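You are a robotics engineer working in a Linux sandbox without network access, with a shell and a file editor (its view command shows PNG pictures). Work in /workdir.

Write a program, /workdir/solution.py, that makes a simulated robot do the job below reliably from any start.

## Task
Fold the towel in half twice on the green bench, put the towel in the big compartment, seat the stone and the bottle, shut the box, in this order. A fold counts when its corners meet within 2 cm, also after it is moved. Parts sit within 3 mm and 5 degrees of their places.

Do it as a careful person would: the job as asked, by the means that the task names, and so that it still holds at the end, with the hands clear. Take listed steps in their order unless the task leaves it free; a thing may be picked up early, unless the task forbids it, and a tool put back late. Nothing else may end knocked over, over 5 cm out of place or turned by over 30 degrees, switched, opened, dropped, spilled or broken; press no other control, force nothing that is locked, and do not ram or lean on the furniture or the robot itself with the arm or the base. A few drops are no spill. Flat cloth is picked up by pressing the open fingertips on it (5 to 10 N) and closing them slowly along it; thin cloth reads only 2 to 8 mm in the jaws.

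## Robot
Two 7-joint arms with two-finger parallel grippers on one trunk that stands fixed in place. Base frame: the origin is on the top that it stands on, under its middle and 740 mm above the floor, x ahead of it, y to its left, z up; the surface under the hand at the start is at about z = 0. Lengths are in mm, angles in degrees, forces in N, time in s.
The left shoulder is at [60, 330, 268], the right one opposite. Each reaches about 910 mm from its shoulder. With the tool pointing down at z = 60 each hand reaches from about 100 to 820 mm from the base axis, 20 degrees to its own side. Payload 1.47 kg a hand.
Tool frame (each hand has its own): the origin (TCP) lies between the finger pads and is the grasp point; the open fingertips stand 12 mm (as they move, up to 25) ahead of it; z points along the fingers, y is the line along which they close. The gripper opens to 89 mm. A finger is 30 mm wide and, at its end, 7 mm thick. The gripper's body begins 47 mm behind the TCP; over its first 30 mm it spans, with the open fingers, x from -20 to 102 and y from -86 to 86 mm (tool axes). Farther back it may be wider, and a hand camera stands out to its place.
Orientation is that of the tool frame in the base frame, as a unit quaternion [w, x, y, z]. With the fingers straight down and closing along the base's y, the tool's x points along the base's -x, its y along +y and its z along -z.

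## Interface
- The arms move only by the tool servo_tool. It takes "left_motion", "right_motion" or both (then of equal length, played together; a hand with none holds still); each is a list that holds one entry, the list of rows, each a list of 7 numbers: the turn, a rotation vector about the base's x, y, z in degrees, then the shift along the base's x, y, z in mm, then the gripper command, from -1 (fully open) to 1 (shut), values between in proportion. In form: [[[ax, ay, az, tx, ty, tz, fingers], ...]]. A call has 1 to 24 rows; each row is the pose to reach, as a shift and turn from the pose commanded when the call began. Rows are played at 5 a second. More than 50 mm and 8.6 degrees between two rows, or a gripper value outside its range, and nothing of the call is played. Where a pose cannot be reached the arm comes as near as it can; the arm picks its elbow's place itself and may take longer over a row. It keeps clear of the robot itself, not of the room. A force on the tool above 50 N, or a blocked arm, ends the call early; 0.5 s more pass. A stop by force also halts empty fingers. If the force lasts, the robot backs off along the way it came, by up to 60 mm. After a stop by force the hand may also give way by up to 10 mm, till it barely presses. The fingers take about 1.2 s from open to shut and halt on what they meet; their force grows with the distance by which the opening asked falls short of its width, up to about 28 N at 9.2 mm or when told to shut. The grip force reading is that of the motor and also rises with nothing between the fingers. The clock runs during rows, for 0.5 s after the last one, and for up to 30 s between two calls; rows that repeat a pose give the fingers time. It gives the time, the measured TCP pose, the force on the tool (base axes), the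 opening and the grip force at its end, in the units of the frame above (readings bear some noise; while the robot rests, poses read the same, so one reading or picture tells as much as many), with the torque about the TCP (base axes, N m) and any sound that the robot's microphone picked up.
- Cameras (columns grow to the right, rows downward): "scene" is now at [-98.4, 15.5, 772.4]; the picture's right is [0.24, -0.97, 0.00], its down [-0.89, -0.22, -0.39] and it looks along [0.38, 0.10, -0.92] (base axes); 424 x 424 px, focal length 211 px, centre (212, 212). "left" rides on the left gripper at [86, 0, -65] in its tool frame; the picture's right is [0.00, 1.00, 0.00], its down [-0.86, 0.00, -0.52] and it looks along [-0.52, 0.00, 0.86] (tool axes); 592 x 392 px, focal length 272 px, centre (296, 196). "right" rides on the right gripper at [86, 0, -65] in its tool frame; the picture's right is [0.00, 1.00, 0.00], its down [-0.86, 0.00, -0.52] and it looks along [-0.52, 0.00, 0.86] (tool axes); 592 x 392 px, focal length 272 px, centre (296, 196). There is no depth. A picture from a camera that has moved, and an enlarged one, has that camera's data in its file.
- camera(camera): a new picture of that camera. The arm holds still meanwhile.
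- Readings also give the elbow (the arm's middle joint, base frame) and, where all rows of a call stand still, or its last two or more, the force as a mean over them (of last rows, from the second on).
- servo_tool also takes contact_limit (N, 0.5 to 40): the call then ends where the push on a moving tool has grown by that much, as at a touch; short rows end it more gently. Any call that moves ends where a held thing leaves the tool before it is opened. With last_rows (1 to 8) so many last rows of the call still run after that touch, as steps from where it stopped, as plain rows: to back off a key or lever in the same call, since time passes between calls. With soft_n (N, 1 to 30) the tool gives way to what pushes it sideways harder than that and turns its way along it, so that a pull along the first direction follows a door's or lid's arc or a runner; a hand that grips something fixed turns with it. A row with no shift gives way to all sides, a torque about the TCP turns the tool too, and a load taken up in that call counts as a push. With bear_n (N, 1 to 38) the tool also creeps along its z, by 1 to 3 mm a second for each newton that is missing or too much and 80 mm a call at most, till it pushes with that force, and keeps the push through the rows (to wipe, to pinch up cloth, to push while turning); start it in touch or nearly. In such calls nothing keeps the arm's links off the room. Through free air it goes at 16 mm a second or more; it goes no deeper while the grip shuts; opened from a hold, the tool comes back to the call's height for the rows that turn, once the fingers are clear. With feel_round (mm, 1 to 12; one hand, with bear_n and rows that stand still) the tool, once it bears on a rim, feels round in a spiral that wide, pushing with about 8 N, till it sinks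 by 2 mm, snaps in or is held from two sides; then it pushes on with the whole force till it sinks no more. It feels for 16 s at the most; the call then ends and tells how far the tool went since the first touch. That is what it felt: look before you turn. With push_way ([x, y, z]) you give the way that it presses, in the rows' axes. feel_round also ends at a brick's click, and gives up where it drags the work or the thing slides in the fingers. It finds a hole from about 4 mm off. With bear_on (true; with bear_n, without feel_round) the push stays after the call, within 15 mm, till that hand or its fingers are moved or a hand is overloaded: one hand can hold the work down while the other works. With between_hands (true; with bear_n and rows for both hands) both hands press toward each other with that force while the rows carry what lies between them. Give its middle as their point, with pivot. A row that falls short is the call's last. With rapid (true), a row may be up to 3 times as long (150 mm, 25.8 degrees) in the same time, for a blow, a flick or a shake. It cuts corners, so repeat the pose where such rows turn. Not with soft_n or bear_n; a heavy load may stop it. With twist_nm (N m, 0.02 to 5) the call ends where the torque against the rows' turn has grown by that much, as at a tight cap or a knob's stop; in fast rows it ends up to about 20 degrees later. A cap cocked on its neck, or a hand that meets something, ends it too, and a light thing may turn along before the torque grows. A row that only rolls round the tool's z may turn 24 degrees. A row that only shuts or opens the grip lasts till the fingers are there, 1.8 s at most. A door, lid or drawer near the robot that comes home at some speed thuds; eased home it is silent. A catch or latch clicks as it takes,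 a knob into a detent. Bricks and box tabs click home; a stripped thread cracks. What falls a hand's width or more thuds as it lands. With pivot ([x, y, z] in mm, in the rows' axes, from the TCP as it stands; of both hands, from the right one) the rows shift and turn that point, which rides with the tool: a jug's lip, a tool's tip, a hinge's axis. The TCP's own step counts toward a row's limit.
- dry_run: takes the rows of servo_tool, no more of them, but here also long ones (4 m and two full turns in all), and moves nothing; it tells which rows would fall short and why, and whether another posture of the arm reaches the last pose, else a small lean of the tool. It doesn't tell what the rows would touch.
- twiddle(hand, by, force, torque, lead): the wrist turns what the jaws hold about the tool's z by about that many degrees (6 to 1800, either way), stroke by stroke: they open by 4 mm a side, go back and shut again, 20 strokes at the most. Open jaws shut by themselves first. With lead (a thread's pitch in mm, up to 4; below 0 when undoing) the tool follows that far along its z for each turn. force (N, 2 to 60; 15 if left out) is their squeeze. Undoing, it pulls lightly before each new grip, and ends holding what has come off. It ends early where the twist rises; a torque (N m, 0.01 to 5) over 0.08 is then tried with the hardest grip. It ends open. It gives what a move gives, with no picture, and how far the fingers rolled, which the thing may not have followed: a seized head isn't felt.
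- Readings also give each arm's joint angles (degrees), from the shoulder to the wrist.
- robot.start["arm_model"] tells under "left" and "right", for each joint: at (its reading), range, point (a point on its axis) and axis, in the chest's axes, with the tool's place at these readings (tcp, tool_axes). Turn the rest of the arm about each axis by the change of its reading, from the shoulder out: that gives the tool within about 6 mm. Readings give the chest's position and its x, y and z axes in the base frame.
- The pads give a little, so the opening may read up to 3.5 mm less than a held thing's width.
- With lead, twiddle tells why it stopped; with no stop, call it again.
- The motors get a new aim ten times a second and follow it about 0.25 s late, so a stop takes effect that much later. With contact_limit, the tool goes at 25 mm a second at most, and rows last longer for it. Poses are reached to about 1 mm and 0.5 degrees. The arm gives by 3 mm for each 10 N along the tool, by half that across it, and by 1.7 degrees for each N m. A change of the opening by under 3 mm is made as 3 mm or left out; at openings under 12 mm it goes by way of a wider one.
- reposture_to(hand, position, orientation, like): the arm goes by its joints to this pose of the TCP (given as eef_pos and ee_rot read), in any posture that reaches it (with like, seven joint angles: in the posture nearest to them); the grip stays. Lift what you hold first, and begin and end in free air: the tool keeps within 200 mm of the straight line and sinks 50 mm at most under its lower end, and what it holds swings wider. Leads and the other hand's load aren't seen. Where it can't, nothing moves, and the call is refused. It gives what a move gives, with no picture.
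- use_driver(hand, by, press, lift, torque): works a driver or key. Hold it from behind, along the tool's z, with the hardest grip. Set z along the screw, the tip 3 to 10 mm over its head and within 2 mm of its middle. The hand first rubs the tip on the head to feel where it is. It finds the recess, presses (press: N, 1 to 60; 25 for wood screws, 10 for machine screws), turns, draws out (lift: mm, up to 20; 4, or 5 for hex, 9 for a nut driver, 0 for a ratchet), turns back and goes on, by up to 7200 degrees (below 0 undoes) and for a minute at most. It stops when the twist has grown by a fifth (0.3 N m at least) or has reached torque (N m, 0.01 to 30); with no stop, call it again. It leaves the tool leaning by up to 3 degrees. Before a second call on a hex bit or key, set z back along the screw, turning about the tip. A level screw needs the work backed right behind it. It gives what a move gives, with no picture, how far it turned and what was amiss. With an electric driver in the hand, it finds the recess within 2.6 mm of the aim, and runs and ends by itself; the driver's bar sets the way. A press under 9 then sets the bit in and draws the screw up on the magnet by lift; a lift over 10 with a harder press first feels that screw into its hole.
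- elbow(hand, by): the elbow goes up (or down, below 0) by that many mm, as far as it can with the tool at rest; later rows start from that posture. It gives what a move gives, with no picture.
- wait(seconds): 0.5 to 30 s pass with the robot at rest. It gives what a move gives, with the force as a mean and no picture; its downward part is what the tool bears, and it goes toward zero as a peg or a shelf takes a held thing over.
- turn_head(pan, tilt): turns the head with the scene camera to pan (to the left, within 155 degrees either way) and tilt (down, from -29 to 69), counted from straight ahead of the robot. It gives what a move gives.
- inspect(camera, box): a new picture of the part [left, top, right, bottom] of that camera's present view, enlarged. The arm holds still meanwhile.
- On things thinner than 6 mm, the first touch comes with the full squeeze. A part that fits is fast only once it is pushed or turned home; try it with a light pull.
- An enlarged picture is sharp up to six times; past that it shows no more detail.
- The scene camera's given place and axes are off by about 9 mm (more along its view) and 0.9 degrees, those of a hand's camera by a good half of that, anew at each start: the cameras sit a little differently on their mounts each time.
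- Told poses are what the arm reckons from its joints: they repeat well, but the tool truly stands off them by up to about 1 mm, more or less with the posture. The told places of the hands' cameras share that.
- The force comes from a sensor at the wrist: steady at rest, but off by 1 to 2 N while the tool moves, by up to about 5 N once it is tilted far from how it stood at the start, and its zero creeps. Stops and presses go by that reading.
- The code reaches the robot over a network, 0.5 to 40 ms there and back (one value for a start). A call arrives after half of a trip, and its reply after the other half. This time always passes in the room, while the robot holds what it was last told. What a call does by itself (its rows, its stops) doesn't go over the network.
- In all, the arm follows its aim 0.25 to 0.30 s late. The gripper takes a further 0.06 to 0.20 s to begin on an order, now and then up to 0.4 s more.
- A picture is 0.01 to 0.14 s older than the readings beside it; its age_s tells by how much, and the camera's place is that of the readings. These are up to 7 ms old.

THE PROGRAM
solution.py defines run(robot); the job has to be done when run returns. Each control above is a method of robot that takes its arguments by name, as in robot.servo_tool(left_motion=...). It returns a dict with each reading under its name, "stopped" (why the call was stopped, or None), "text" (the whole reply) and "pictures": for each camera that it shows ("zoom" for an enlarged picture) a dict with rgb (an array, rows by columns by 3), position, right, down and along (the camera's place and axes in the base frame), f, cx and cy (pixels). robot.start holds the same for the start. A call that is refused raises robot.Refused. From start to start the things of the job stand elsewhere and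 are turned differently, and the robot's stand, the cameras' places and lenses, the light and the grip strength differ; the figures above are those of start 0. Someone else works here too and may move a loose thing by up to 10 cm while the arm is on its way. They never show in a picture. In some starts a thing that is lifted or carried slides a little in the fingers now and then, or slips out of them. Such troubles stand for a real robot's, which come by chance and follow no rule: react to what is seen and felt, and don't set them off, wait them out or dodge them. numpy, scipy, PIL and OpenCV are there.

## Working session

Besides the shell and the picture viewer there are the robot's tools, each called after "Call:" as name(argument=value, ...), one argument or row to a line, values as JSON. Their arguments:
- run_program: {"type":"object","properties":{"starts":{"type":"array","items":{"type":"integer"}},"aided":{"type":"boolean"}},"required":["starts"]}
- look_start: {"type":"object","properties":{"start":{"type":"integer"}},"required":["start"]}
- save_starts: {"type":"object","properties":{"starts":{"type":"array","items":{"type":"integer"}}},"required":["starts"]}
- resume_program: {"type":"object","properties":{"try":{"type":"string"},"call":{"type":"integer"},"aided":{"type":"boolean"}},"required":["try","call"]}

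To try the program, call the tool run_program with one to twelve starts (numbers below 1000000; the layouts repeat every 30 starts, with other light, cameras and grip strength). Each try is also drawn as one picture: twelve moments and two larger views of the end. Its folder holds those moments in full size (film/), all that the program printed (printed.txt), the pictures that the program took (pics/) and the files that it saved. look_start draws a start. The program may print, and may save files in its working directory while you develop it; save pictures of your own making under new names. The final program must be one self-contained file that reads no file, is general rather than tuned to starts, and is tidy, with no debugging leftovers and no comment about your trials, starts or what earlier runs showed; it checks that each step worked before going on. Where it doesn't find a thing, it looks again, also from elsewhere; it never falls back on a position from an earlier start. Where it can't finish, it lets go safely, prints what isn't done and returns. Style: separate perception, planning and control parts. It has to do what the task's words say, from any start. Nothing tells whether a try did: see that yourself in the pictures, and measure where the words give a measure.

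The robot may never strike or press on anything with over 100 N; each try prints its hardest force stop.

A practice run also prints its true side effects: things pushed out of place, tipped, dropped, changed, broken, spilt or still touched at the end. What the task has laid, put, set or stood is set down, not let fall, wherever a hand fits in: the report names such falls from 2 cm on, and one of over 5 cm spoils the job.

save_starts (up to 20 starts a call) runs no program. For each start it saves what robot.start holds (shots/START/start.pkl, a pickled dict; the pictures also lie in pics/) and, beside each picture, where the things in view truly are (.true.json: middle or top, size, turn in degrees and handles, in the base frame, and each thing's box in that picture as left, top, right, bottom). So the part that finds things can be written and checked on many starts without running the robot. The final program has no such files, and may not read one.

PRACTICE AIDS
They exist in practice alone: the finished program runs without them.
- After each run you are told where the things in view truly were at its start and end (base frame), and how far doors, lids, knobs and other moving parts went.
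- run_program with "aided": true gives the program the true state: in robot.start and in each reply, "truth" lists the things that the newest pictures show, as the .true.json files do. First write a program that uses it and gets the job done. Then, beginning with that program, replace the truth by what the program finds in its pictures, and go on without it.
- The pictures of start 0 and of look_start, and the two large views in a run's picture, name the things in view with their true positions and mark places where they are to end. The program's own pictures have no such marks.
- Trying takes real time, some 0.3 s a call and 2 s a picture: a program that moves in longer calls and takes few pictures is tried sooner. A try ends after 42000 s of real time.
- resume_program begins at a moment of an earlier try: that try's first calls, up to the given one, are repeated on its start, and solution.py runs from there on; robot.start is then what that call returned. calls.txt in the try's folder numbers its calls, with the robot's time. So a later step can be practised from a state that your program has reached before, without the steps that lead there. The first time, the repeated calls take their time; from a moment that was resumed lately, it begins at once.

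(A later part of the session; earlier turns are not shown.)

```bash
cd /workdir && python3 - <<'E'
import sys; sys.path.insert(0,'dev')
from ed import *
sub('e_arm.py','[False] * 7 + [True]','[False] * 13 + [True]')
sub('e_arm.py','''    gaps = norm(left[..., :, None, :] - right[..., None, :, :]) - SPHERE_RADII[:, None] - SPHERE_RADII
''','''    squares = (left ** 2).sum(-1)[..., None] + (right ** 2).sum(-1)[..., None, :] - 2 * left @ np.swapaxes(right, -1, -2)
    gaps = np.sqrt(np.abs(squares)) - (SPHERE_RADII[:, None] + SPHERE_RADII)
''')
sub('a_head.py','''        over = np.abs(self.inward(points)) - np.array(self.size) / 2
        return norm(np.maximum(over, 0)) + np.minimum(over.max(-1), 0) - self.rim
''','''        along, across = np.moveaxis(np.abs(self.inward(points)) - np.array(self.size) / 2, -1, 0)
        return np.sqrt(along.clip(0) ** 2 + across.clip(0) ** 2) + np.maximum(along, across).clip(max=0) - self.rim
''')
E
cat > src/g_strokes.py <<'E'


# ======================================================================================
# Planning: handling the towel
#
# Every step with the towel is a stroke: the jaws bite an edge, lift the towel till it hangs,
# take it to a station and lay it down there. A frame is (x, y, facing); that of a bite faces
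# from the edge into the cloth. A jaw's state is its frame, then its height and its tilt.
# ======================================================================================

BITE_DEPTH, CORNER_ROOM, LEAST_SPAN = 15.0, 50.0, 88.0
FULL_SPAN = TOWEL_SIDE - 2 * CORNER_ROOM
HALF_SIDE = TOWEL_SIDE / 2
TILTS = (0.0, 20.0, -20.0, 40.0, -40.0)


def placed(frames, along, across=0.0, turned=0.0):
    """The frames that lie ahead of and to the left of the given ones."""
    ahead = direction(frames[..., 2])
    return np.concatenate([frames[..., :2] + along * ahead + across * left_of(ahead), frames[..., 2:3] + turned], -1)


@dataclass(frozen=True)
class Jaw:
    """A hand at the towel's edge, with its camera to the left (side 1) or right (-1) and its wrist leaning that way."""
    hand: str
    side: int
    lean: float = 0.0

    def pose(self, state, opening=3.0):
        axes = tool_axes(state[..., 2] - 90 * self.side, -self.lean, self.side * state[..., 4])
        tips = at_height(state[..., :2], state[..., 3] + 15 * np.sin(np.radians(abs(self.lean))))
        return Pose(tips - tip_length(opening) * axes[..., 2], axes)


@dataclass(frozen=True)
class Stroke:
    """`kind` is "spread", "halve", "quarter" or "stow"; the jaws hold at `offsets` to the left of the cloth's middle."""
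    kind: str
    offsets: tuple
    width: float

    @property
    def span(self):
        return self.offsets[0] - self.offsets[-1]

    @property
    def way(self):
        """(along, height) of the jaws at the station."""
        if self.kind == "spread":
            drop = 360.0 - 0.3 * min(self.span, FULL_SPAN)
            return (drop + 40, drop), (drop / 2 + 20, drop / 2), (0.0, 6.0)
        if self.kind == "stow":
            return (70.0, 280.0), (85.0, 190.0), (30.0, 140.0), (-28.0, 75.0), (-55.0, 16.0)
        return (-25.0, 285.0), (215.0, 115.0), (110.0, 85.0), (20.0, 7.0)

    @property
    def sheet(self):
        """The part of the bench that the cloth sweeps, in the station's frame."""
        first, last = (-25.0, self.way[0][0]) if self.kind == "spread" else (-25.0, 185.0)
        return Rect(np.array([(first + last) / 2, 0.0]), 0.0, (last - first, self.width))

    @property
    def stances(self):
        """The ways to put the hands on the bites, which are listed from left to right."""
        if not self.span:
            return [(Jaw(hand, side),) for hand in HANDS for side in (1, -1)]
        lean = float(np.interp(self.span, (LEAST_SPAN, 180), (24, 0)))
        ways = [(1, lean / 2, -1, lean / 2), (1, 0.0, -1, max(lean, 16.0)), (1, max(lean, 16.0), -1, 0.0)]
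        ways += [(side, 0.0, side, 0.0) for side in (1, -1) if self.span > 180]
        return [(Jaw(hands[0], *way[:2]), Jaw(hands[1], *way[2:])) for hands in (HANDS, HANDS[::-1]) for way in ways]

    def next_holds(self, frames):
        """The holds that the towel offers once this stroke has laid it at these stations."""
        holds = []
        for end in (1, -1):
            inside = end * (self.width / 2 - BITE_DEPTH)
            if self.kind == "halve":
                alongs = (CORNER_ROOM + LEAST_SPAN - 2, CORNER_ROOM - 2)[::end]
                stroke = Stroke("quarter", tuple(end * (along - HALF_SIDE / 2) for along in alongs), HALF_SIDE)
                holds.append(Hold(stroke, [placed(frames, along, inside, -90 * end) for along in alongs]))
            elif self.kind == "quarter" and end * sum(self.offsets) < 0:
                continue
            elif self.kind == "quarter":
                holds.append(Hold(STOW, [placed(frames, 17.0, end * (17.0 - HALF_SIDE / 2), 45 * end)]))
            elif self.kind == "spread" and not self.span:
                holds.append(Hold(spreading(LEAST_SPAN, end), [placed(frames, 200 + along * end, end * 50, -90 * end) for along in (44, -44)]))
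            elif self.kind == "spread" and end * sum(self.offsets) >= 0:
                holds.append(Hold(HALVE, [placed(frames, 130 + along * end, inside, -90 * end) for along in (95, -95)]))
        return holds


@dataclass
class Hold:
    """The frames of the bites for a stroke, and a cost for how little it promises."""
    stroke: Stroke
    bites: list
    cost: float = 0.0


def spreading(span, end):
    """The stroke that lays the towel out from jaws `span` apart, with a corner by the left (end 1) or the right one."""
    width = min(TOWEL_SIDE, span + 150.0)
    outer = min(width / 2 - CORNER_ROOM, span) if span < FULL_SPAN else span / 2
    return Stroke("spread", tuple(sorted({end * outer, end * (outer - span)}, reverse=True)), width)


HALVE = Stroke("halve", (FULL_SPAN / 2, -FULL_SPAN / 2), TOWEL_SIDE)
STOW = Stroke("stow", (0.0,), HALF_SIDE)


def arm_margin(hand, joints, room, opening):
    """How far a working arm is from its limits and from the room."""
    tool = arm_chain(hand, joints)[2]
    prisms = [prism for prism in (*room.prisms.values(), *FEET[:2], *FEET[4:]) if (tool.point[..., 2] < prism.height + 100).any()]
    points = gripper_points(opening)
    return np.min([3 * (joint_slack(joints) - 3), reach_slack(joints), room_gap(hand, joints, room.walls) - 13,
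                   3 * things_gap(tool, points, prisms), things_gap(tool, points, FEET[2:4]) - 21,
                   2 * np.nan_to_num(80 - np.abs(joints[..., 4]))], axis=0)


def pair_margin(joints):
    return 5 * (arms_gap({**{hand: resting_posture(hand) for hand in HANDS}, **joints}) - 4)


def poise(stance, frames, height, tilts, room, opening=3.0):
    """Tilts each jaw at its frames so as to give its arm most room. Returns the states, the margins and the windings.

    A winding counts the full turns by which a wrist differs from its jaw's facing; it cannot change on the way.
    """
    frames = np.array(frames)
    states = np.concatenate([frames, np.broadcast_to([height, 0.0], frames.shape[:2] + (2,))], -1)
    joints, margins = np.full(frames.shape[:2] + (7,), np.nan), np.full(frames.shape[:2], -99.0)
    for (index, jaw), tilt in itertools.product(enumerate(stance), tilts):
        tight = np.flatnonzero(margins[index] < 25)
        trial = upright_posture(jaw.hand, jaw.pose(np.c_[states[index, tight, :4], np.full(len(tight), tilt)], opening))
        tight, trial = tight[np.isfinite(trial[:, 0])], trial[np.isfinite(trial[:, 0])]
        margin = arm_margin(jaw.hand, trial, room, opening)
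        better = margin > margins[index, tight] + 4
        states[index, tight[better], 4] = tilt
        joints[index, tight[better]], margins[index, tight[better]] = trial[better], margin[better]
    margin = np.minimum(margins.min(0), pair_margin({jaw.hand: postures for jaw, postures in zip(stance, joints)}))
    return states, margin, windings(stance, states, joints)


def windings(stance, states, joints):
    turns = [(posture[..., 0] - posture[..., 6] - state[..., 2] + 90 * jaw.side) / 360
             for jaw, state, posture in zip(stance, states, joints)]
    return np.nan_to_num(np.round(turns)).astype(int)


def tightness(margin):
    """The cost of working with so little room."""
    return np.where(margin > 0, 100 / (np.clip(margin, 0, 40) + 4), np.inf)


def glide(states, step):
    """Closely spaced states of the jaws through the given ones; two jaws turn about their middle."""
    rows = []
    for start, goal in zip(states, states[1:]):
        turned = (goal - start)[:, 2].mean()
        middles = start[:, :2].mean(0), goal[:, :2].mean(0)
        spokes = start[:, :2] - middles[0], (goal[:, :2] - middles[1]) @ turn(2, turned)[:2, :2]
        length = norm((goal - start)[:, [0, 1, 3]].mean(0)) + abs(np.radians(turned)) * norm(spokes).max() + norm(spokes[1] - spokes[0]).max()
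        for part in np.linspace(0, 1, int(max(length / step, norm((goal - start)[:, [2, 4]]).max() / 7)) + 2)[1:]:
            state = start + (goal - start) * part
            state[:, :2] = state[:, :2].mean(0) + (spokes[0] + (spokes[1] - spokes[0]) * part) @ turn(2, -turned * part)[:2, :2]
            rows.append(state)
    return np.array(rows)


def way_margin(stance, joints, states, room):
    """The least margin of the arms as they follow the jaws through these states."""
    rows = glide(states, 45.0)
    postures = {jaw.hand: follow(jaw.hand, joints[jaw.hand], jaw.pose(rows[:, index])) for index, jaw in enumerate(stance)}
    return min([pair_margin(postures).min()] + [arm_margin(hand, postures[hand], room, 3.0).min() for hand in postures])


@dataclass
class Course:
    """A planned stroke: the jaws' states from the bite till they hang at the station, and from there till they let go."""
    stroke: Stroke
    stance: tuple
    station: np.ndarray
    carry: list
    lay: list
    cost: float


class StrokePlanner:
    """Finds for a hold the hands and the station from which all later strokes can be made too."""

    DEAD_END, IN_THE_WAY = 70.0, {"stone": 5.0, "bottle": 5.0, "lid": 8.0}

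    def __init__(self, room, box):
        self.box, self.room = box, room.without("towel", *self.IN_THE_WAY)
        self.loose = {}
        self.grid = Grid(room.bench.centre, np.ptp(room.bench.corners(), axis=0) / 2, 8.0)
        self.clearance = self.room.clearance(self.grid.points)
        self.stations, self.bitings, self.costs = {}, {}, {}

    def mind(self, room):
        """Takes into account where the loose things lie; they can be moved out of the way, at a cost."""
        self.loose = {name: prism for name, prism in room.prisms.items() if name in self.IN_THE_WAY}
        self.costs = {}

    def _sheets(self, stroke, frames):
        return np.stack([placed(frames, *point)[..., :2] for point in stroke.sheet.lattice(50)], -2)

    def _free_frames(self, stroke):
        """Stations at which the cloth has room, and how much."""
        if stroke.kind == "stow":
            centre = self.box.pose.outward(at_height(COMPARTMENT.centre, 0.0))
            return np.array([(*centre[:2], self.box.yaw + turned) for turned in range(45, 360, 90)]), np.full(4, 99.0)
        frames = np.array(list(itertools.product(range(0, 680, 22), range(-506, 507, 22), range(0, 360, 15))), float)
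        middles = placed(frames, stroke.sheet.centre[0])[:, :2]
        frames = frames[np.max([norm(middles - SHOULDER[hand][:2]) for hand in HANDS], axis=0) < 760]
        margins = self.grid.read(self.clearance, self._sheets(stroke, frames), -99.0).min(1)
        free = np.flatnonzero(margins > 0)
        free = free[np.linspace(0, len(free) - 1, min(len(free), 2500)).astype(int)]
        return frames[free], margins[free]

    def _workable(self, stroke, stance):
        """The stations at which a stance can make a stroke, their own costs and the hands' difference in winding."""
        if (stroke, stance) not in self.stations:
            if stroke not in self.stations:
                self.stations[stroke] = self._free_frames(stroke)
            frames, margins = self.stations[stroke]
            first = None
            for key in stroke.way[::-1]:
                _, margin, winding = self._poise_at(stroke, stance, frames, key)
                first = winding if first is None else first
                keep = (margin > 0) & (winding == first).all(0)
                frames, margins, first = frames[keep], np.minimum(margins, margin)[keep], first[:, keep]
            self.stations[stroke, stance] = frames, tightness(margins), first[0] - first[-1]
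        return self.stations[stroke, stance]

    def _poise_at(self, stroke, stance, frames, key):
        along, height = key
        room = self.room.with_open_box() if stroke.kind == "stow" else self.room
        tilts, opening = (TILTS, 3.0) if height > 50 else (TILTS[:3 if stroke.kind == "spread" else 1], 30.0)
        return poise(stance, [placed(frames, along, offset) for offset in stroke.offsets], height, tilts, room, opening)

    def _taking(self, hold, stance):
        """The jaws' states at the bite and once lifted, what it costs to take the hold so, and the windings."""
        height = hold.stroke.way[0][1] * (0.6 if hold.stroke.kind in ("spread", "halve") else 0.9)
        bitten, margin, winding = poise(stance, hold.bites, 0.0, TILTS[:1], self.room, 56.0)
        lifted, good = bitten.copy(), margin > 0
        ahead = np.mean([direction(frames[good, 2]) for frames in hold.bites], axis=0) * 0.2 * height
        lifted[:, good], high, high_winding = poise(stance, [frames[good] + at_height(ahead, 0.0) for frames in hold.bites], height, TILTS, self.room)
        margin[good] = np.where((high_winding == winding[:, good]).all(0), np.minimum(margin[good], high), 0.0)
        return [bitten, lifted], tightness(margin) + sum(jaw.lean ** 2 for jaw in stance) / 80, winding

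    def _total_costs(self, stroke, stance):
        """For each workable station, the cost of this stroke and of the best run of strokes after it."""
        if (stroke, stance) not in self.costs:
            frames, costs, _ = self._workable(stroke, stance)
            if (stroke, stance) not in self.bitings:
                self.bitings[stroke, stance] = [(hold.stroke, later, *self._taking(hold, later)[1:])
                                                for hold in stroke.next_holds(frames) for later in hold.stroke.stances]
            onward = np.full(len(frames), 0.0 if stroke.kind == "stow" else np.inf)
            for next_stroke, later, cost, winding in self.bitings[stroke, stance]:
                if np.isfinite(cost).any():
                    totals, twists = self._total_costs(next_stroke, later), self._workable(next_stroke, later)[2]
                    best = np.array([totals[twists == twist].min(initial=np.inf) for twist in (0, 1, 2, -2, -1)])
                    onward = np.minimum(onward, cost + best[(winding[0] - winding[-1]).clip(-2, 2)])
            onward = np.minimum(onward, onward.min(initial=300.0) + self.DEAD_END)
            sheets = self._sheets(stroke, frames)
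            self.costs[stroke, stance] = costs + onward + sum(
                self.IN_THE_WAY[name] * (prism.distance(sheets).min(-1, initial=999) < BERTH[name]) for name, prism in self.loose.items())
        return self.costs[stroke, stance]

    def onward(self, stroke, stance, carry, joints, tries=12):
        """The best course for jaws that start from these postures and first pass the states `carry`, or None."""
        frames, _, twists = self._workable(stroke, stance)
        winding = windings(stance, carry[0], [joints[jaw.hand] for jaw in stance])
        costs = self._total_costs(stroke, stance) + norm(frames[:, :2] - carry[0][0, :2]) / 150
        costs = np.where(twists == winding[0] - winding[-1], costs, np.inf)
        room = self.room.with_open_box()
        for _ in range(tries):
            if not np.isfinite(costs).any():
                break
            best = costs.argmin()
            keys = [self._poise_at(stroke, stance, frames[best:best + 1], key) for key in stroke.way]
            unwind = 360.0 * (keys[0][2][0, 0] - winding[0])
            lay = [states[:, 0] + [0, 0, unwind, 0, 0] for states, _, _ in keys]
            middle = glide([carry[-1], lay[0]], 10.0)
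            middle = middle[len(middle) // 2]
            middle[:, 3] = lay[0][:, 3]
            for pull in (0.0, 0.3, 0.6):
                via = middle + np.r_[pull * ((420.0, 0.0) - middle[:, :2].mean(0)), 0, 0, 0]
                if way_margin(stance, joints, [*carry, via, *lay], room) > 0:
                    return Course(stroke, stance, frames[best] + [0, 0, unwind], [*carry, via, lay[0]], lay[1:], costs[best])
            costs[(norm(frames[:, :2] - frames[best, :2]) < 40) & (np.abs(wrap(frames[:, 2] - frames[best, 2])) < 20)] = np.inf
        return None

    def courses(self, holds):
        """Courses for these holds, the most promising first."""
        options = []
        for hold in holds:
            for stance in hold.stroke.stances:
                carry, cost, winding = self._taking(replace(hold, bites=[frame[None] for frame in hold.bites]), stance)
                if np.isfinite(cost[0]):
                    same = self._workable(hold.stroke, stance)[2] == winding[0] - winding[-1]
                    total = hold.cost + cost[0] + self._total_costs(hold.stroke, stance)[same].min(initial=np.inf)
                    options.append((total, hold.stroke, stance, [states[:, 0] for states in carry]))
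        for total, stroke, stance, carry in sorted(options, key=lambda option: option[0]):
            joints = {jaw.hand: upright_posture(jaw.hand, jaw.pose(state)) for jaw, state in zip(stance, carry[0])}
            course = self.onward(stroke, stance, carry, joints)
            if course:
                yield replace(course, cost=total)


BERTH = {"stone": 50.0, "bottle": 80.0, "lid": 12.0}
E
python3 dev/build.py; cd dev; cat > p1.py <<'E'
from views import *
from fake import room_of
from maps2 import base,P
import time
def draw_course(im,c,col):
    cv2.polylines(im,[P(np.array([placed(c.station,*p)[:2] for p in c.stroke.sheet.corners()]))],True,col,1) if c.stroke.kind!='stow' else 0
    for j,a,b in zip(c.stance,c.carry[0],c.lay[-1]): cv2.circle(im,P(b[:2]),2,col,-1 if j.hand=='left' else 1)
def name(c): return f"{c.stroke.kind}:{c.cost:.0f} "+','.join(f'{j.hand[0]}{j.side:+d}/{j.lean:.0f}' for j in c.stance)
if __name__=='__main__':
  ims=[]
  for s in map(int,sys.argv[1:]):
    room,th=room_of(s); im=base(s,room); t=things_of(s)['towel']; t0=time.time()
    pl=StrokePlanner(room,th['box']); pl.mind(room); C=np.array(t['centre'][:2])
    holds=[Hold(spreading(LEAST_SPAN,e),[placed(np.r_[C,a],-65,o) for o in (44,-44)]) for a in range(0,360,45) for e in (1,-1)]
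    out=[]
    for col in ((255,0,0),(0,0,255),(200,0,200),(0,0,0)):
        c=next(pl.courses(holds),None)
        if c is None: out.append('NONE'); break
        out.append(name(c)+f' ({time.time()-t0:.0f}s)'); draw_course(im,c,col); holds=c.stroke.next_holds(c.station)
    print(s,' | '.join(out),flush=True); ims.append(im)
  save(ims,4)
E
python3 p1.py 19 3
```

```text
19 spread:29 r+1/12,l-1/12 (27s) | halve:19 r+1/0,l+1/0 (27s) | quarter:13 r+1/12,l-1/12 (28s) | stow:5 r+1/0 (29s)
3 spread:404 r+1/24,l-1/0 (5s) | NONE
```

```bash
cd /workdir/dev; cat > p2.py <<'E'
from p1 import *
Q=HALVE.next_holds(np.zeros(3))
for s in map(int,sys.argv[1:]):
    room,th=room_of(s); pl=StrokePlanner(room,th['box']); out=[]
    for nm,st in (('sp+',spreading(88.,1)),('sp-',spreading(88.,-1)),('spW',spreading(205.,1)),('H',HALVE),('Q+',Q[0].stroke),('Q-',Q[1].stroke),('S',STOW)):
        W=[pl._workable(st,x) for x in st.stances]
        out.append(f"{nm} {len(pl.stations[st][0])}:"+','.join(f'{len(w[0])}' for w in W)+f" c{min(w[1].min(initial=99) for w in W):.0f}")
    print(s,' | '.join(out),flush=True)
E
(python3 p2.py 0 2 3 4 6 & python3 p2.py 8 9 15 16 17; wait)
```

```text
8 sp+ 382:1,0,2,15,13,6 c4 | sp- 382:1,0,4,13,8,7 c4 | spW 242:3,2,8,4,1,9,15,0,4,1 c3 | H 1326:28,28,69,20,71,49,89,44,64,47 c2 | Q+ 2500:121,54,130,164,271,115 c2 | Q- 2500:126,64,136,190,269,132 c2 | S 4:3,3,3,3 c2
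0 sp+ 1180:23,19,1,37,21,84 c2 | sp- 1180:34,24,1,19,9,71 c3 | spW 872:9,16,4,0,10,26,4,56,27,52 c3 | H 2412:84,120,54,147,74,101,101,136,120,180 c2 | Q+ 2500:110,104,45,164,122,100 c2 | Q- 2500:115,116,51,161,89,115 c2 | S 4:3,3,2,1 c2
9 sp+ 283:0,0,0,6,17,2 c4 | sp- 283:0,0,1,12,27,4 c3 | spW 120:0,0,0,1,0,6,1,0,2,0 c5 | H 1027:16,25,49,9,41,22,35,17,28,28 c3 | Q+ 2500:56,9,84,108,201,94 c2 | Q- 2500:66,8,89,114,215,103 c2 | S 4:3,3,4,4 c2
2 sp+ 249:15,4,0,21,46,6 c3 | sp- 249:8,0,5,43,50,21 c3 | spW 67:0,0,0,0,0,3,9,0,9,2 c5 | H 1027:20,47,53,10,43,46,45,45,51,57 c2 | Q+ 2500:110,40,50,158,192,129 c2 | Q- 2500:119,34,67,163,206,144 c2 | S 4:3,3,3,4 c2
15 sp+ 317:1,0,2,19,18,5 c4 | sp- 317:0,0,3,23,20,11 c4 | spW 158:3,0,1,2,0,5,10,0,7,0 c3 | H 1208:25,24,57,15,55,43,70,33,63,46 c2 | Q+ 2500:116,44,103,162,269,115 c2 | Q- 2500:120,51,101,181,273,136 c2 | S 4:2,1,4,3 c2
3 sp+ 306:0,0,0,1,1,0 c12 | sp- 306:0,0,1,0,1,1 c10 | spW 224:1,2,3,4,0,4,8,0,0,0 c4 | H 1086:14,13,54,10,62,25,51,22,29,24 c2 | Q+ 2500:55,21,115,97,206,78 c2 | Q- 2500:65,18,136,117,215,90 c2 | S 4:3,3,3,3 c2
16 sp+ 246:0,0,0,0,0,0 c99 | sp- 246:0,0,1,0,0,1 c9 | spW 191:1,2,1,4,0,2,4,0,0,0 c7 | H 936:18,9,43,6,63,21,46,16,28,20 c2 | Q+ 2500:67,49,144,108,228,84 c2 | Q- 2500:71,39,164,122,213,107 c2 | S 4:3,4,4,3 c2
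4 sp+ 509:9,0,7,31,59,11 c2 | sp- 509:0,0,7,61,75,35 c2 | spW 286:7,2,6,6,6,20,27,0,21,7 c3 | H 1616:41,60,99,25,88,66,103,66,81,72 c2 | Q+ 2500:96,47,101,129,247,107 c2 | Q- 2500:92,37,110,146,240,110 c2 | S 4:1,1,3,3 c2
6 sp+ 425:3,0,3,0,1,3 c5 | sp- 425:1,2,5,0,0,3 c5 | spW 319:3,6,13,9,1,6,17,1,1,1 c3 | H 1333:30,14,88,11,95,40,79,36,48,38 c2 | Q+ 2500:79,42,136,126,245,91 c2 | Q- 2500:86,41,153,160,254,111 c2 | S 4:2,2,2,2 c2
17 sp+ 1683:54,75,9,72,35,169 c2 | sp- 1683:80,54,13,40,23,138 c2 | spW 1303:21,53,7,47,24,64,16,122,82,101 c2 | H 2500:112,207,101,210,105,141,146,203,168,226 c2 | Q+ 2500:178,160,74,244,179,168 c2 | Q- 2500:180,158,83,237,149,184 c2 | S 4:4,4,3,2 c2
```

```bash
cd /workdir; python3 - <<'E'
import sys; sys.path.insert(0,'dev')
from ed import *
sub('g_strokes.py','return (drop + 40, drop), (drop / 2 + 20, drop / 2), (0.0, 6.0)','return (325.0, drop), (160.0, drop / 2 - 10), (0.0, 6.0)')
sub('g_strokes.py','(-25.0, self.way[0][0]) if','(-25.0, 315.0) if')
E
python3 dev/build.py; cd dev; (python3 p2.py 2 3 6 & python3 p2.py 9 16; wait) | cut -c1-130
```

```text
2 sp+ 462:22,2,8,25,91,16 c2 | sp- 462:4,0,13,66,91,36 c2 | spW 104:0,0,0,1,0,4,11,0,12,3 c5 | H 1027:20,47,53,10,43,46,45,45,51,5
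9 sp+ 541:7,1,9,9,28,9 c3 | sp- 541:3,1,9,21,36,11 c3 | spW 183:1,0,0,3,0,9,3,0,3,1 c5 | H 1027:16,25,49,9,41,22,35,17,28,28 c3 | 
3 sp+ 623:13,3,14,1,4,7 c3 | sp- 623:4,2,13,2,5,10 c3 | spW 317:3,6,7,6,0,7,9,2,0,0 c3 | H 1086:14,13,54,10,62,25,51,22,29,24 c2 |
16 sp+ 552:11,3,7,0,3,4 c4 | sp- 552:2,2,10,1,0,4 c5 | spW 276:3,6,5,6,0,3,6,1,1,0 c5 | H 936:18,9,43,6,63,21,46,16,28,20 c2 | Q+ 
6 sp+ 809:27,9,23,1,4,9 c3 | sp- 809:12,6,26,1,0,9 c3 | spW 428:7,14,21,16,3,7,24,3,1,2 c3 | H 1333:30,14,88,11,95,40,79,36,48,38 
```

```bash
cd /workdir && cat > src/d_towel.py <<'E'


# ======================================================================================
# Perception: the towel
# ======================================================================================

def crossing(first, second):
    """Where the straight lines through two runs of points meet."""
    (a, u), (b, v) = ((points.mean(0), np.linalg.svd(points - points.mean(0))[2][0]) for points in (first, second))
    return a + u * np.linalg.lstsq(np.stack([u, -v], 1), b - a, rcond=None)[0][0]


@dataclass
class Corner:
    """A corner of the towel's outline; `merit` is near 1 if it looks like one of the cloth's own, lying flat."""
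    index: int
    point: np.ndarray
    inward: float
    merit: float


class Towel:
    """The towel as some views show it from above. Its outline runs anticlockwise with a point every millimetre."""

    def __init__(self, views, bench):
        self.grid = grid = Grid(bench.centre, np.ptp(bench.corners(), axis=0) / 2, 1.25)
        self.bare, cover = (np.any([grid.show(view, view.material(name), 1.5) > 0.5 for view in views], axis=0)
                            for name in ("bench", "towel"))
        cover = ndimage.binary_opening(cover & ~self.bare & (bench.distance(grid.points) < -8), iterations=2)
        contours = cv2.findContours(ndimage.binary_dilation(cover).astype(np.uint8), cv2.RETR_EXTERNAL, cv2.CHAIN_APPROX_NONE)[0]
        self.area = max(map(cv2.contourArea, contours), default=0.0) * grid.cell ** 2
        if self.area < 3000:
            raise Trouble("the towel is not in view")
        points = ndimage.gaussian_filter1d(grid.place(max(contours, key=cv2.contourArea)[::-1, 0]), 1.5, axis=0, mode="wrap")
        lengths = np.r_[0, np.cumsum(norm(np.diff(points, axis=0)))]
        self.outline = np.stack([np.interp(np.arange(0, lengths[-1]), lengths, values) for values in points.T], -1)
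        self.prism = bounding_rect(self.outline, 50.0)
        shading = ndimage.gaussian_filter(np.log(grid.show(views[0], views[0].rgb[..., 0], 1.5) + 8), 1.6)
        self.even = np.hypot(*np.gradient(shading)) < 0.012 * grid.cell
        every = np.arange(len(self.outline))
        self.free = grid.read(self.bare, self.outline - 4 * direction(self.inward(every, 4))) > 0.5

    def at(self, index):
        return self.outline[np.asarray(index, int) % len(self.outline)]

    def inward(self, index, reach=15):
        return heading(left_of(self.at(index + reach) - self.at(index - reach)))

    def bend(self, index, reach):
        return wrap(self.inward(index + reach // 2 + 2, reach // 2) - self.inward(index - reach // 2 - 2, reach // 2))

    def straight_run(self, index, way):
        """How far the outline runs straight from a corner on, forwards (way 1) or backwards (-1)."""
        for length in range(20, 320, 5):
            points = self.at(index + way * np.arange(5, length))
            if np.abs((points - points[0]) @ left_of(unit(points[-1] - points[0]))).max() > 1.2 + length / 70:
                break
        return length - 5

    def smooth_run(self, index, way):
        """How far the outline runs from a corner on before it has a kink, as where an edge dives under a fold."""
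        lengths = np.arange(25, 320)
        return int(lengths[(np.abs(self.bend(index + way * lengths, 10)) > 33) | (lengths == 319)][0])

    @cached_property
    def corners(self):
        bends = self.bend(np.arange(len(self.outline)), 16)
        corners = []
        for index in np.flatnonzero((bends > 45) & (bends == ndimage.maximum_filter1d(bends, 31, mode="wrap"))):
            runs = [self.straight_run(index, way) for way in (-1, 1)]
            legs = [self.at(index + way * np.arange(5, min(run, 45))) for way, run in zip((-1, 1), runs)]
            point, ways = crossing(*legs), [unit(leg[-1] - leg[0]) for leg in legs]
            patch = np.array([point + a * ways[0] + b * ways[1] for a in range(9, 50, 5) for b in range(9, 60 - a, 5)])
            faults = [(np.degrees(np.arccos(ways[0] @ ways[1])) - 90) / 14, max(norm(point - self.at(index)) - 3, 0) / 6,
                      1 - self.grid.read(self.even, patch).mean(), *(max(1 - run / 70, 0) for run in runs),
                      3 * (1 - self.free.take(index + np.arange(-30, 31), mode="wrap").mean())]
            corners.append(Corner(index, point, heading(sum(ways)), 1 / (1 + np.square(faults).sum())))
        return sorted(corners, key=lambda corner: -corner.merit)

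    def corner_near(self, point, inward, reach):
        """The corner that lies near a point and opens about that way, or None."""
        return next((corner for corner in self.corners if corner.merit > 0.1
                     and norm(corner.point - point) < reach and abs(wrap(corner.inward - inward)) < 30), None)

    def is_seen_by(self, view):
        """Whether a later view still shows the outline where it was."""
        index = np.flatnonzero(self.free)
        shift = 8 * direction(self.inward(index))
        inner, outer = (view.project(at_height(self.at(index) + side * shift, 1.5)) for side in (1, -1))
        towel, bench = view.material("towel"), view.material("bench")
        right = (view.sample(towel, inner) * view.sample(bench, outer)).sum()
        return right > 0.7 * view.sample(bench, inner).sum()
E
python3 - <<'E'
import sys; sys.path.insert(0,'dev')
from ed import *
sub('a_head.py','from dataclasses import dataclass, field, replace\n','from dataclasses import dataclass, field, replace\nfrom functools import cached_property\n')
sub('g_strokes.py','''    width: float

''','''    width: float
    length: float = 240.0

''')
sub('g_strokes.py','return (325.0, drop), (160.0, drop / 2 - 10), (0.0, 6.0)','return (self.length, drop), (self.length - 215.0, 115.0), (0.0, 6.0)')
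sub('g_strokes.py','(-25.0, 315.0) if','(-25.0, self.length - 10) if')
between('g_strokes.py','def spreading(','HALVE =','''def spreading(span, end, length=325.0):
    """The stroke that lays the towel out from jaws `span` apart, with a corner by the left (end 1) or the right one."""
    width = min(TOWEL_SIDE, span + 150.0)
    outer = min(width / 2 - CORNER_ROOM, span) if span < FULL_SPAN else span / 2
    return Stroke("spread", tuple(sorted({end * outer, end * (outer - span)}, reverse=True)), width, length)


''')
sub('g_strokes.py','''def arm_margin(''','''def unfolding_holds(towel):
    """The holds that bring a rumpled towel nearer to hanging flat from both ends of one edge."""
    def bite(index):
        return placed(np.r_[towel.at(index), towel.inward(index)], BITE_DEPTH)

    def pair(first, second):
        left, right = bite(min(first, second)), bite(max(first, second))
        facing = heading(left_of(right[:2] - left[:2]))
        return [np.r_[frame[:2], facing + np.clip(wrap(frame[2] - facing), -35, 35)] for frame in (left, right)]

    holds, room = [], int(CORNER_ROOM)
    for corner, way in itertools.product(towel.corners[:5], (1, -1)):
        first, doubt, run = corner.index + way * room, 50 * (1 - corner.merit), towel.smooth_run(corner.index, way)
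        holds.append(Hold(spreading(0.0, 1), [bite(first)], 40 + doubt + 0.1 * max(100 - run, 0)))
        for span in SPANS:
            steps = [step for step in range(int(span), int(span) + 50, 2) if norm((bite(first + way * step) - bite(first))[:2]) >= span]
            if steps:
                beyond = max(room + steps[0] + 10 - run, 0)
                holds.append(Hold(spreading(span, way), pair(first, first + way * steps[0]), 40 + doubt - 0.12 * span + 0.2 * beyond))
    for start, end in itertools.permutations(towel.corners[:5], 2):
        chord, arc = end.point - start.point, (end.index - start.index) % len(towel.outline)
        skews = np.abs(wrap(np.array([start.inward - 45, end.inward - 135]) - heading(chord)))
        if 200 < norm(chord) < TOWEL_SIDE + 10 and arc < 400 and skews.max() < 35:
            doubt = 25 * (2 - start.merit - end.merit) + 0.1 * (TOWEL_SIDE - norm(chord)) + 0.2 * skews.sum()
            holds.append(Hold(HALVE, pair(start.index + room, start.index + arc - room), doubt))
    return holds


def arm_margin(''')
sub('g_strokes.py','HALF_SIDE = TOWEL_SIDE / 2\n','HALF_SIDE = TOWEL_SIDE / 2\nSPANS = (LEAST_SPAN, 145.0, FULL_SPAN)\nBERTH = {"stone": 50.0, "bottle": 80.0, "lid": 12.0}\n')
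sub('g_strokes.py','\n\nBERTH = {"stone": 50.0, "bottle": 80.0, "lid": 12.0}\n','')
sub('g_strokes.py','''                holds.append(Hold(HALVE, [placed(frames, 130 + along * end, inside, -90 * end) for along in (95, -95)]))
''','''                holds.append(Hold(HALVE, [placed(frames, 130 + along * end, inside, -90 * end) for along in (95, -95)]))
        if self.kind == "spread" and self.span >= FULL_SPAN:
            holds.append(Hold(HALVE, [placed(frames, self.length - 50, -offset, 180) for offset in HALVE.offsets]))
''')
sub('g_strokes.py','''    lay: list
    cost: float
''','''    lay: list
    cost: float

    def sweeps(self, towel, points):
        """How far points lie from the part of the bench that the towel and the jaws pass over."""
        middle = self.carry[-2][:, :2].mean(0)
        spots = [towel.outline, middle + 0.3 * self.stroke.width * direction(np.arange(0, 360, 45))]
        spots += [jaw.pose(state).outward(gripper_points(56.0))[:36, :2] for jaw, state in zip(self.stance, self.carry[0])]
        if self.stroke.kind == "stow":
            del spots[1]
        else:
            spots += [np.array([placed(self.station, *corner)[:2] for corner in self.stroke.sheet.corners()])]
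        hull = cv2.convexHull(np.concatenate(spots).astype(np.float32))[:, 0]
        normals = -left_of(unit(np.roll(hull, -1, 0) - hull))
        return (points @ normals.T - (hull * normals).sum(1)).max(-1)
''')
sub('h_control.py','''    def _learn_mount(''','''    def find_towel(self, near=None):
        """Looks at the towel with the hands till all of its outline has been seen against the bench."""
        if near is None:
            self.rest(*HANDS)
            near = Towel([self.eyes.look("scene")], self.bench).prism.centre
        views = []
        for _ in range(3):
            views.append(self.look_at(at_height(near, 0.0), 440.0, views[-1].pose.point if views else None))
            self.towel = Towel(views, self.bench)
            if (~self.towel.free).sum() < 25:
                break
            near = (self.towel.prism.centre + self.towel.outline[~self.towel.free].mean(0)) / 2
        self._note(views, [name for name in SEATS if name not in self.things])
        return self.towel

    def _learn_mount(''')
E
cat > src/j_folder.py <<'E'


class Folder:
    """Handles the towel."""

    # How each kind of stroke bites: the opening, and the tilt that puts the outer finger lower than the inner one.
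    BITES = {"spread": (48.0, 1.5), "halve": (46.0, 1.5), "quarter": (48.0, 3.5), "stow": (60.0, 5.0)}

    def __init__(self, place, packer):
        self.place, self.arms, self.eyes, self.packer = place, place.arms, place.eyes, packer
        self.planner = StrokePlanner(place.room, place.things["box"])
        self.stance = self.state = None
        self.failed_bites = []

    @property
    def hands(self):
        return [jaw.hand for jaw in self.stance]

    @property
    def joints(self):
        return {hand: self.arms.joints(hand) for hand in self.hands}

    def _poses(self, state, opening=3.0):
        return {jaw.hand: jaw.pose(own, opening) for jaw, own in zip(self.stance, state)}

    def _check_grip(self):
        if min(map(self.arms.width, self.hands)) < 0.8:
            raise Trouble("the towel is not in the fingers")

    def _glide(self, states, step, settle=0, **options):
        rows = [self._poses(state) for state in glide([self.state, *states], step)]
        rows += rows[-1:] * settle
        touched = self.arms.play({hand: [row[hand] for row in rows] for hand in self.hands}, **options)
        self.state = states[-1].copy()
        return touched

    def _choose(self, holds):
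        """The best course for one of the holds, with the loose things taken out of its way."""
        place = self.place
        holds = [replace(hold, cost=hold.cost + 25 * sum(norm(bite[:2] - spot) < 30 for bite in hold.bites for spot in self.failed_bites))
                 for hold in holds]
        self.planner.mind(place.room)
        for course in self.planner.courses(holds):
            approach = plan_approach(course, place.room.without(*SEATS))
            if approach:
                for name in SEATS:
                    self._clear(name, course)
                return course, approach
        raise Trouble("the hands do not get at the towel")

    def _clear(self, name, course):
        place = self.place
        for _ in range(6):
            if name not in place.things or course.sweeps(place.towel, place.things[name].prism.lattice(15)).min() > BERTH[name]:
                return
            try:
                place.measure(name)
                self.packer.put_aside(name, lambda thing: plan_parking(thing, course, place.towel, place.room))
            except Trouble:
                continue

    def _bite(self, course, approach):
        arms, place = self.arms, self.place
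        opening, tilt = self.BITES[course.stroke.kind]
        place.rest(other(approach[0][0]))
        place.rise(approach[0][0])
        arms.grip({hand: opening for hand, _ in approach})
        self.failed_bites += list(course.carry[0][:, :2])
        for hand, joints in approach:
            place.go(hand, joints)
        self.stance, self.state = course.stance, course.carry[0] + [0, 0, 0, 6.0, tilt]
        arms.move(self._poses(self.state + [0, 0, 0, 50.0, 0], opening), step=20.0, settle=1)
        arms.move(self._poses(self.state, opening), step=6.0, contact_limit=6.0)
        if max(arms.pose(hand).point[2] - pose.point[2] for hand, pose in self._poses(self.state, opening).items()) > 14:
            raise Trouble("the fingers met something under the towel")
        if not place.towel.is_seen_by(self.eyes.look(self.hands[0])):
            raise Trouble("the towel is not where it was")
        closing = opening * np.array([1, 1, 1, 1, 2 / 3, 1 / 3, 0, 0])
        arms.play({hand: [arms.aim[hand]] * len(closing) for hand in self.hands}, dict.fromkeys(self.hands, closing), bear_n=8.0)
        arms.move(self._poses(self.state), settle=1)
        note("bitten", [(arms.width(hand), arms.reply[hand + "_gripper_force"]) for hand in self.hands])
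        self._check_grip()
        if max(map(arms.width, self.hands)) > 20:
            raise Trouble("the fingers hold more than cloth")
        self.failed_bites = []

    def _stretch(self, most):
        """Draws the jaws apart till the edge is taut. Returns their span, or None if it stays slack."""
        start, room = self.state, self.planner.room
        spans = np.arange(most, norm(start[0, :2] - start[1, :2]), -12.0)
        span = next((span for span in spans if way_margin(self.stance, self.joints, [start, widened(start, span)], room) > 0), None)
        if span is None or not self._glide([widened(start, span)], 1.8, contact_limit=3.0):
            return None
        tips = [self.arms.pose(hand).outward([0, 0, tip_length(3.0)])[:2] for hand in self.hands]
        note("taut", [self.arms.force(hand) for hand in self.hands])
        self.state = widened(start, norm(tips[0] - tips[1]) - 2.0)
        self.arms.move(self._poses(self.state))
        return norm(tips[0] - tips[1])

    def _course_for_span(self, course):
        """Stretches the held edge. Returns the course that suits how long it turns out to be."""
        stroke = course.stroke
        span = self._stretch(FULL_SPAN + 14)
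        note("span", span)
        if stroke.kind == "halve" and span and span > FULL_SPAN - 16:
            return course
        held, end = norm(self.state[0, :2] - self.state[1, :2]), 1 if sum(stroke.offsets) >= 0 else -1
        for width, length in itertools.product([width for width in SPANS[::-1] if width < held + 25], (325.0, 240.0)):
            start = widened(self.state, min(width, held))
            onward = self.planner.onward(spreading(width, end, length), self.stance, [self.state, start], self.joints)
            if onward:
                self._glide([widened(state, min(width, held)) for state in onward.carry[1:]], 32.0, settle=2)
                return onward
        return course

    def _aim_at_edge(self, course):
        """The jaws' last state and the station, moved so that the held edge comes onto the one that lies on the bench."""
        stroke, station = course.stroke, course.station
        towels = [Towel([self.eyes.look(hand)], self.place.bench) for hand in self.hands]
        corners = [towel.corner_near(placed(station, 0.0, side * stroke.width / 2)[:2], station[2] - 45 * side, 75.0)
                   for towel, side in zip(towels, (1, -1))]
        note("resting", corners)
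        if None in corners:
            raise Trouble("the lower corners of the towel do not lie flat")
        facing = station[2] + wrap(heading(left_of(corners[1].point - corners[0].point)) - station[2])
        frames = [placed(np.r_[corner.point, facing], 0.0, -side * stroke.width / 2) for corner, side in zip(corners, (1, -1))]
        station = np.mean(frames, axis=0) if stroke.kind == "halve" else frames[sum(stroke.offsets) > 0]
        landing = course.lay[-1].copy()
        landing[:, :3] = [placed(station, stroke.way[-1][0], offset) for offset in stroke.offsets]
        return landing, station

    def let_go(self, opening=56.0):
        arms = self.arms
        if self.stance:
            hands, self.stance = self.hands, None
            arms.grip(dict.fromkeys(hands, opening))
            middle = np.mean([arms.aim[hand].point for hand in hands], axis=0)
            arms.move({hand: arms.aim[hand].shifted(max(100 - middle[2], 1.0) * UP) for hand in hands}, step=20.0)
            arms.move({hand: arms.aim[hand].shifted(25 * UP + 20 * unit(arms.aim[hand].point - middle)) for hand in hands})

    def make(self, holds):
        """Makes the stroke of the best of these holds. Returns it with the frame at which the towel was laid."""
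        course, approach = self._choose(holds)
        note("COURSE", course.stroke, course.stance, course.cost, course.carry[0][:, :3].round().tolist(), course.station)
        try:
            self._bite(course, approach)
            self._glide(course.carry[1:], 32.0, settle=2)
            self._check_grip()
            if course.stroke.span and course.stroke.kind != "quarter":
                course = self._course_for_span(course)
            span, station = norm(self.state[0, :2] - self.state[-1, :2]), course.station
            lay = [widened(state, min(span, course.stroke.span + 10)) for state in course.lay]
            if course.stroke.kind in ("halve", "quarter"):
                self._glide(lay[:-1], 24.0, settle=1)
                landing, station = self._aim_at_edge(course)
                landing = widened(landing, span)
                lay = [np.c_[placed(landing, 20.0), landing[:, 3:] + [33.0, 0]], landing]
            self._glide(lay, 20.0)
            self._check_grip()
        finally:
            self.let_go(26.0 if course.stroke.kind == "stow" else 56.0)
        return course.stroke, station
E
cat >> src/g_strokes.py <<'E'


def plan_approach(course, room):
    """Postures just over the bites, as (hand, joints) in the order in which the hands can go there, or None."""
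    over = course.carry[0] + [0, 0, 0, 85.0, 0]
    span = norm(over[0, :2] - over[-1, :2])
    for apart, order in itertools.product((0, 50, 100, 160), itertools.permutations(range(len(over)))):
        postures, approach = {hand: resting_posture(hand) for hand in HANDS}, []
        for index in order:
            hand, state = course.stance[index].hand, widened(over, span + apart * len(approach))[index]
            joints = upright_posture(hand, course.stance[index].pose(state))
            refused = any(arm == hand and np.abs(joints - posture).max() < 2 for arm, posture in room.refused)
            if refused or arm_margin(hand, joints, room, 56.0) <= 0 or arms_gap({**postures, hand: joints}) < 33 or not find_route(
                    hand, postures[hand], joints, lambda trial: posture_gap(hand, trial, room, postures[other(hand)], 56.0), room):
                break
            postures[hand] = joints
            approach.append((hand, joints))
        else:
            return approach
    return None


def plan_parking(thing, course, towel, room):
    """A carry that takes a thing out of a course's way, and as far as can be out of the reach that the hands share."""
    def cost_of(points):
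        shared = np.max([norm(points - SHOULDER[hand][:2]) for hand in HANDS], axis=0).min(1)
        return 0.3 * (850 - shared).clip(0) + 3 * (BERTH[thing.name] + 25 - course.sweeps(towel, points).min(1)).clip(0)

    carries = (plan_carry(thing, goals, costs, room) for goals, costs in free_poses(thing, room, cost_of))
    return next((carry for carry in carries if carry), None)
E
python3 - <<'E'
import sys; sys.path.insert(0,'dev')
from ed import *
sub('g_strokes.py','def glide(','''def widened(state, span):
    """The same state with the jaws that far apart."""
    middle = state[:, :2].mean(0)
    return np.c_[middle + span / 2 * unit(state[:, :2] - middle), state[:, 2:]]


def glide(''')
E
python3 dev/build.py; cd dev; cat > tw2.py <<'E'
from views import *
from fake import room_of
def sketch(T,V,K=None,half=140,cell=0.9,label='',holds=None):
    g=Grid(T.prism.centre,half,cell); im=g.show(V[0],V[0].rgb,1.5).astype(np.uint8).copy()
    for p,f in zip(T.outline,T.free): cv2.circle(im,tuple(g.cells(p).round().astype(int)),0,(255,255,0) if f else (0,0,255))
    for c in T.corners[:5]:
        p=tuple(g.cells(c.point).astype(int)); cv2.circle(im,p,3,(0,255,255)); cv2.putText(im,f'{c.merit:.2f}',p,0,0.45,(255,255,255),1)
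    for i,k in enumerate(K if K is not None else []):
        p=tuple(g.cells(k).astype(int)); cv2.circle(im,p,2,(0,0,0),-1); cv2.putText(im,f'{i}',(p[0]-9,p[1]+12),0,0.4,(0,0,0),1)
    for b in holds if holds is not None else []:
        b=np.array(b); cv2.line(im,*[tuple(g.cells(placed(b,a)).astype(int)) for a in (-23,23)],(255,0,255),2)
    cv2.putText(im,label,(3,14),0,0.5,(255,255,255),1); return im
if __name__=='__main__':
    ims=[]
    for r in sorted(glob.glob('../runs/038_*')):
        s=int(r.split('start')[1]); V=[load(f) for f in sorted(glob.glob(r+'/v*.pkl'))[-2:]]; room,_=room_of(s)
        T=Towel(V[:1],room.bench); K=np.array(V[0].truth['towel']['own_corners']); H=unfolding_holds(T); h=min(H,key=lambda h:h.cost)
        ims.append(sketch(T,V,K,label=f'{s} {len(H)} {h.cost:.0f}',holds=h.bites))
    save(ims,4)
E
python3 tw2.py
```

```text
(no output)
```

View /workdir/dev/m.png

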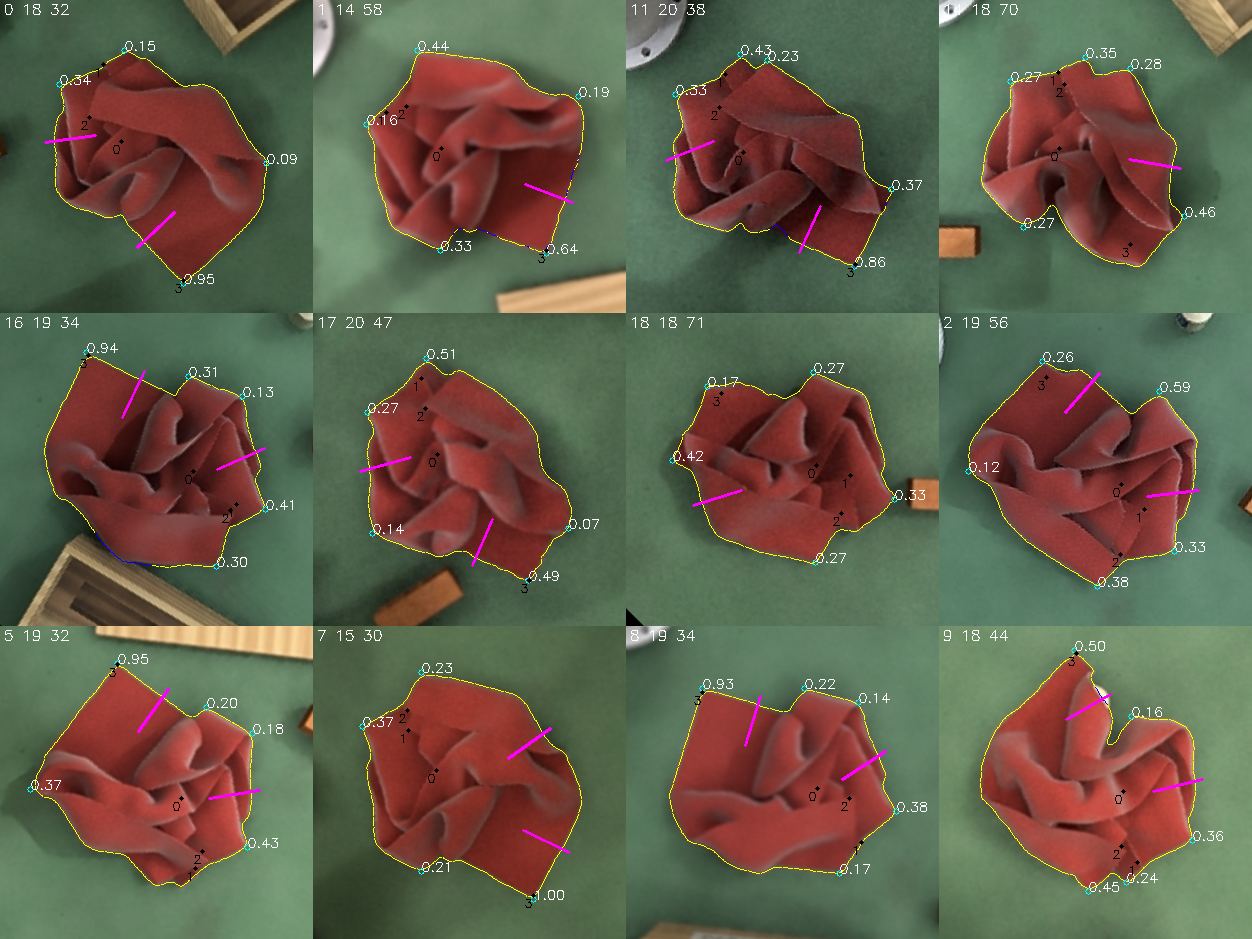

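```bash
cd /workdir && python3 - <<'E'
import sys; sys.path.insert(0,'dev')
from ed import *
sub('g_strokes.py','doubt = 25 * (2 - start.merit - end.merit) + 0.1','doubt = 50 * (2 - start.merit - end.merit) + 0.1')
sub('g_strokes.py','def arm_margin(','''def folded_holds(towel, stroke, station):
    """The next holds on a towel that a stroke has folded at a station; none if its outline is not that of the fold."""
    facing = station[2] + wrap(towel.prism.yaw - station[2], 90.0)
    local = Rect(towel.prism.centre, facing, (0, 0)).inward(towel.outline)
    low, high = np.percentile(local, (8, 92), axis=0)
    excess = high - low - (HALF_SIDE, stroke.width)
    note("folded?", excess, towel.area / np.prod(high - low))
    if (excess > 22).any() or (excess < -28).any() or not 0.9 < towel.area / np.prod(high - low) < 1.06:
        return []
    holds = stroke.next_holds(placed(np.r_[towel.prism.centre, facing], low[0], (low[1] + high[1]) / 2))
    for hold in holds:
        for bite in hold.bites:
            ahead, aside = Rect(bite[:2], bite[2], (0, 0)).inward(towel.outline).T
            bite[:] = placed(bite, ahead[np.abs(aside) < 12].min() + (21.0 if hold.stroke is STOW else BITE_DEPTH + 2))
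    return holds


def arm_margin(''')
E
cat > dev/cloth.py <<'E'
def tw(tag):
    t = _S['truth'].get('towel')
    if t:
        K = np.array(t['own_corners']); D = norm(K[:, None] - K)
        note('TOWEL', tag, 'open', t['lies_open'], 'top', t['top_z'], K.astype(int).tolist(), 'dist', np.sort(D[np.triu_indices(4, 1)]).round().astype(int).tolist())
trace(Folder, '_choose'); trace(Folder, '_course_for_span'); trace(globals(), 'plan_parking')
def run(robot):
    place = _S['place'] = Workplace(Spy(robot)); hist = []
    try:
        place.survey(); note('bench', place.bench, place.wall, brief(list(place.things.values())))
        packer = _S['packer'] = Packer(place); folder = Folder(place, packer)
        near = stroke = None
        for k in range(7):
            try:
                towel = place.find_towel(near); tw('seen'); near = towel.prism.centre
                pickle.dump(dict(bench=vars(place.bench), wall=place.wall, things={n: vars(t.pose) for n, t in place.things.items()}, mounts=place.eyes.mounts, stroke=stroke and (vars(stroke), station)), open(f"s{_S['calls']:03d}.pkl", 'wb'))
                holds = stroke and stroke.kind != 'spread' and folded_holds(towel, stroke, station) or unfolding_holds(towel)
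                stroke, station = folder.make(holds); hist.append(stroke.kind); near = placed(station, stroke.sheet.centre[0])[:2]
                if stroke.kind == 'stow':
                    place.look_at(at_height(station[:2], 20.), 300.); tw('stowed'); break
            except Trouble as e: hist.append(str(e)[:30]); near = None
        print('DONE', hist)
    except Exception: note(traceback.format_exc()); print(traceback.format_exc()[-300:], hist)
E
python3 dev/build.py dev/tail.py dev/cloth.py; python3 dev/build.py
```

```text
(no output)
```

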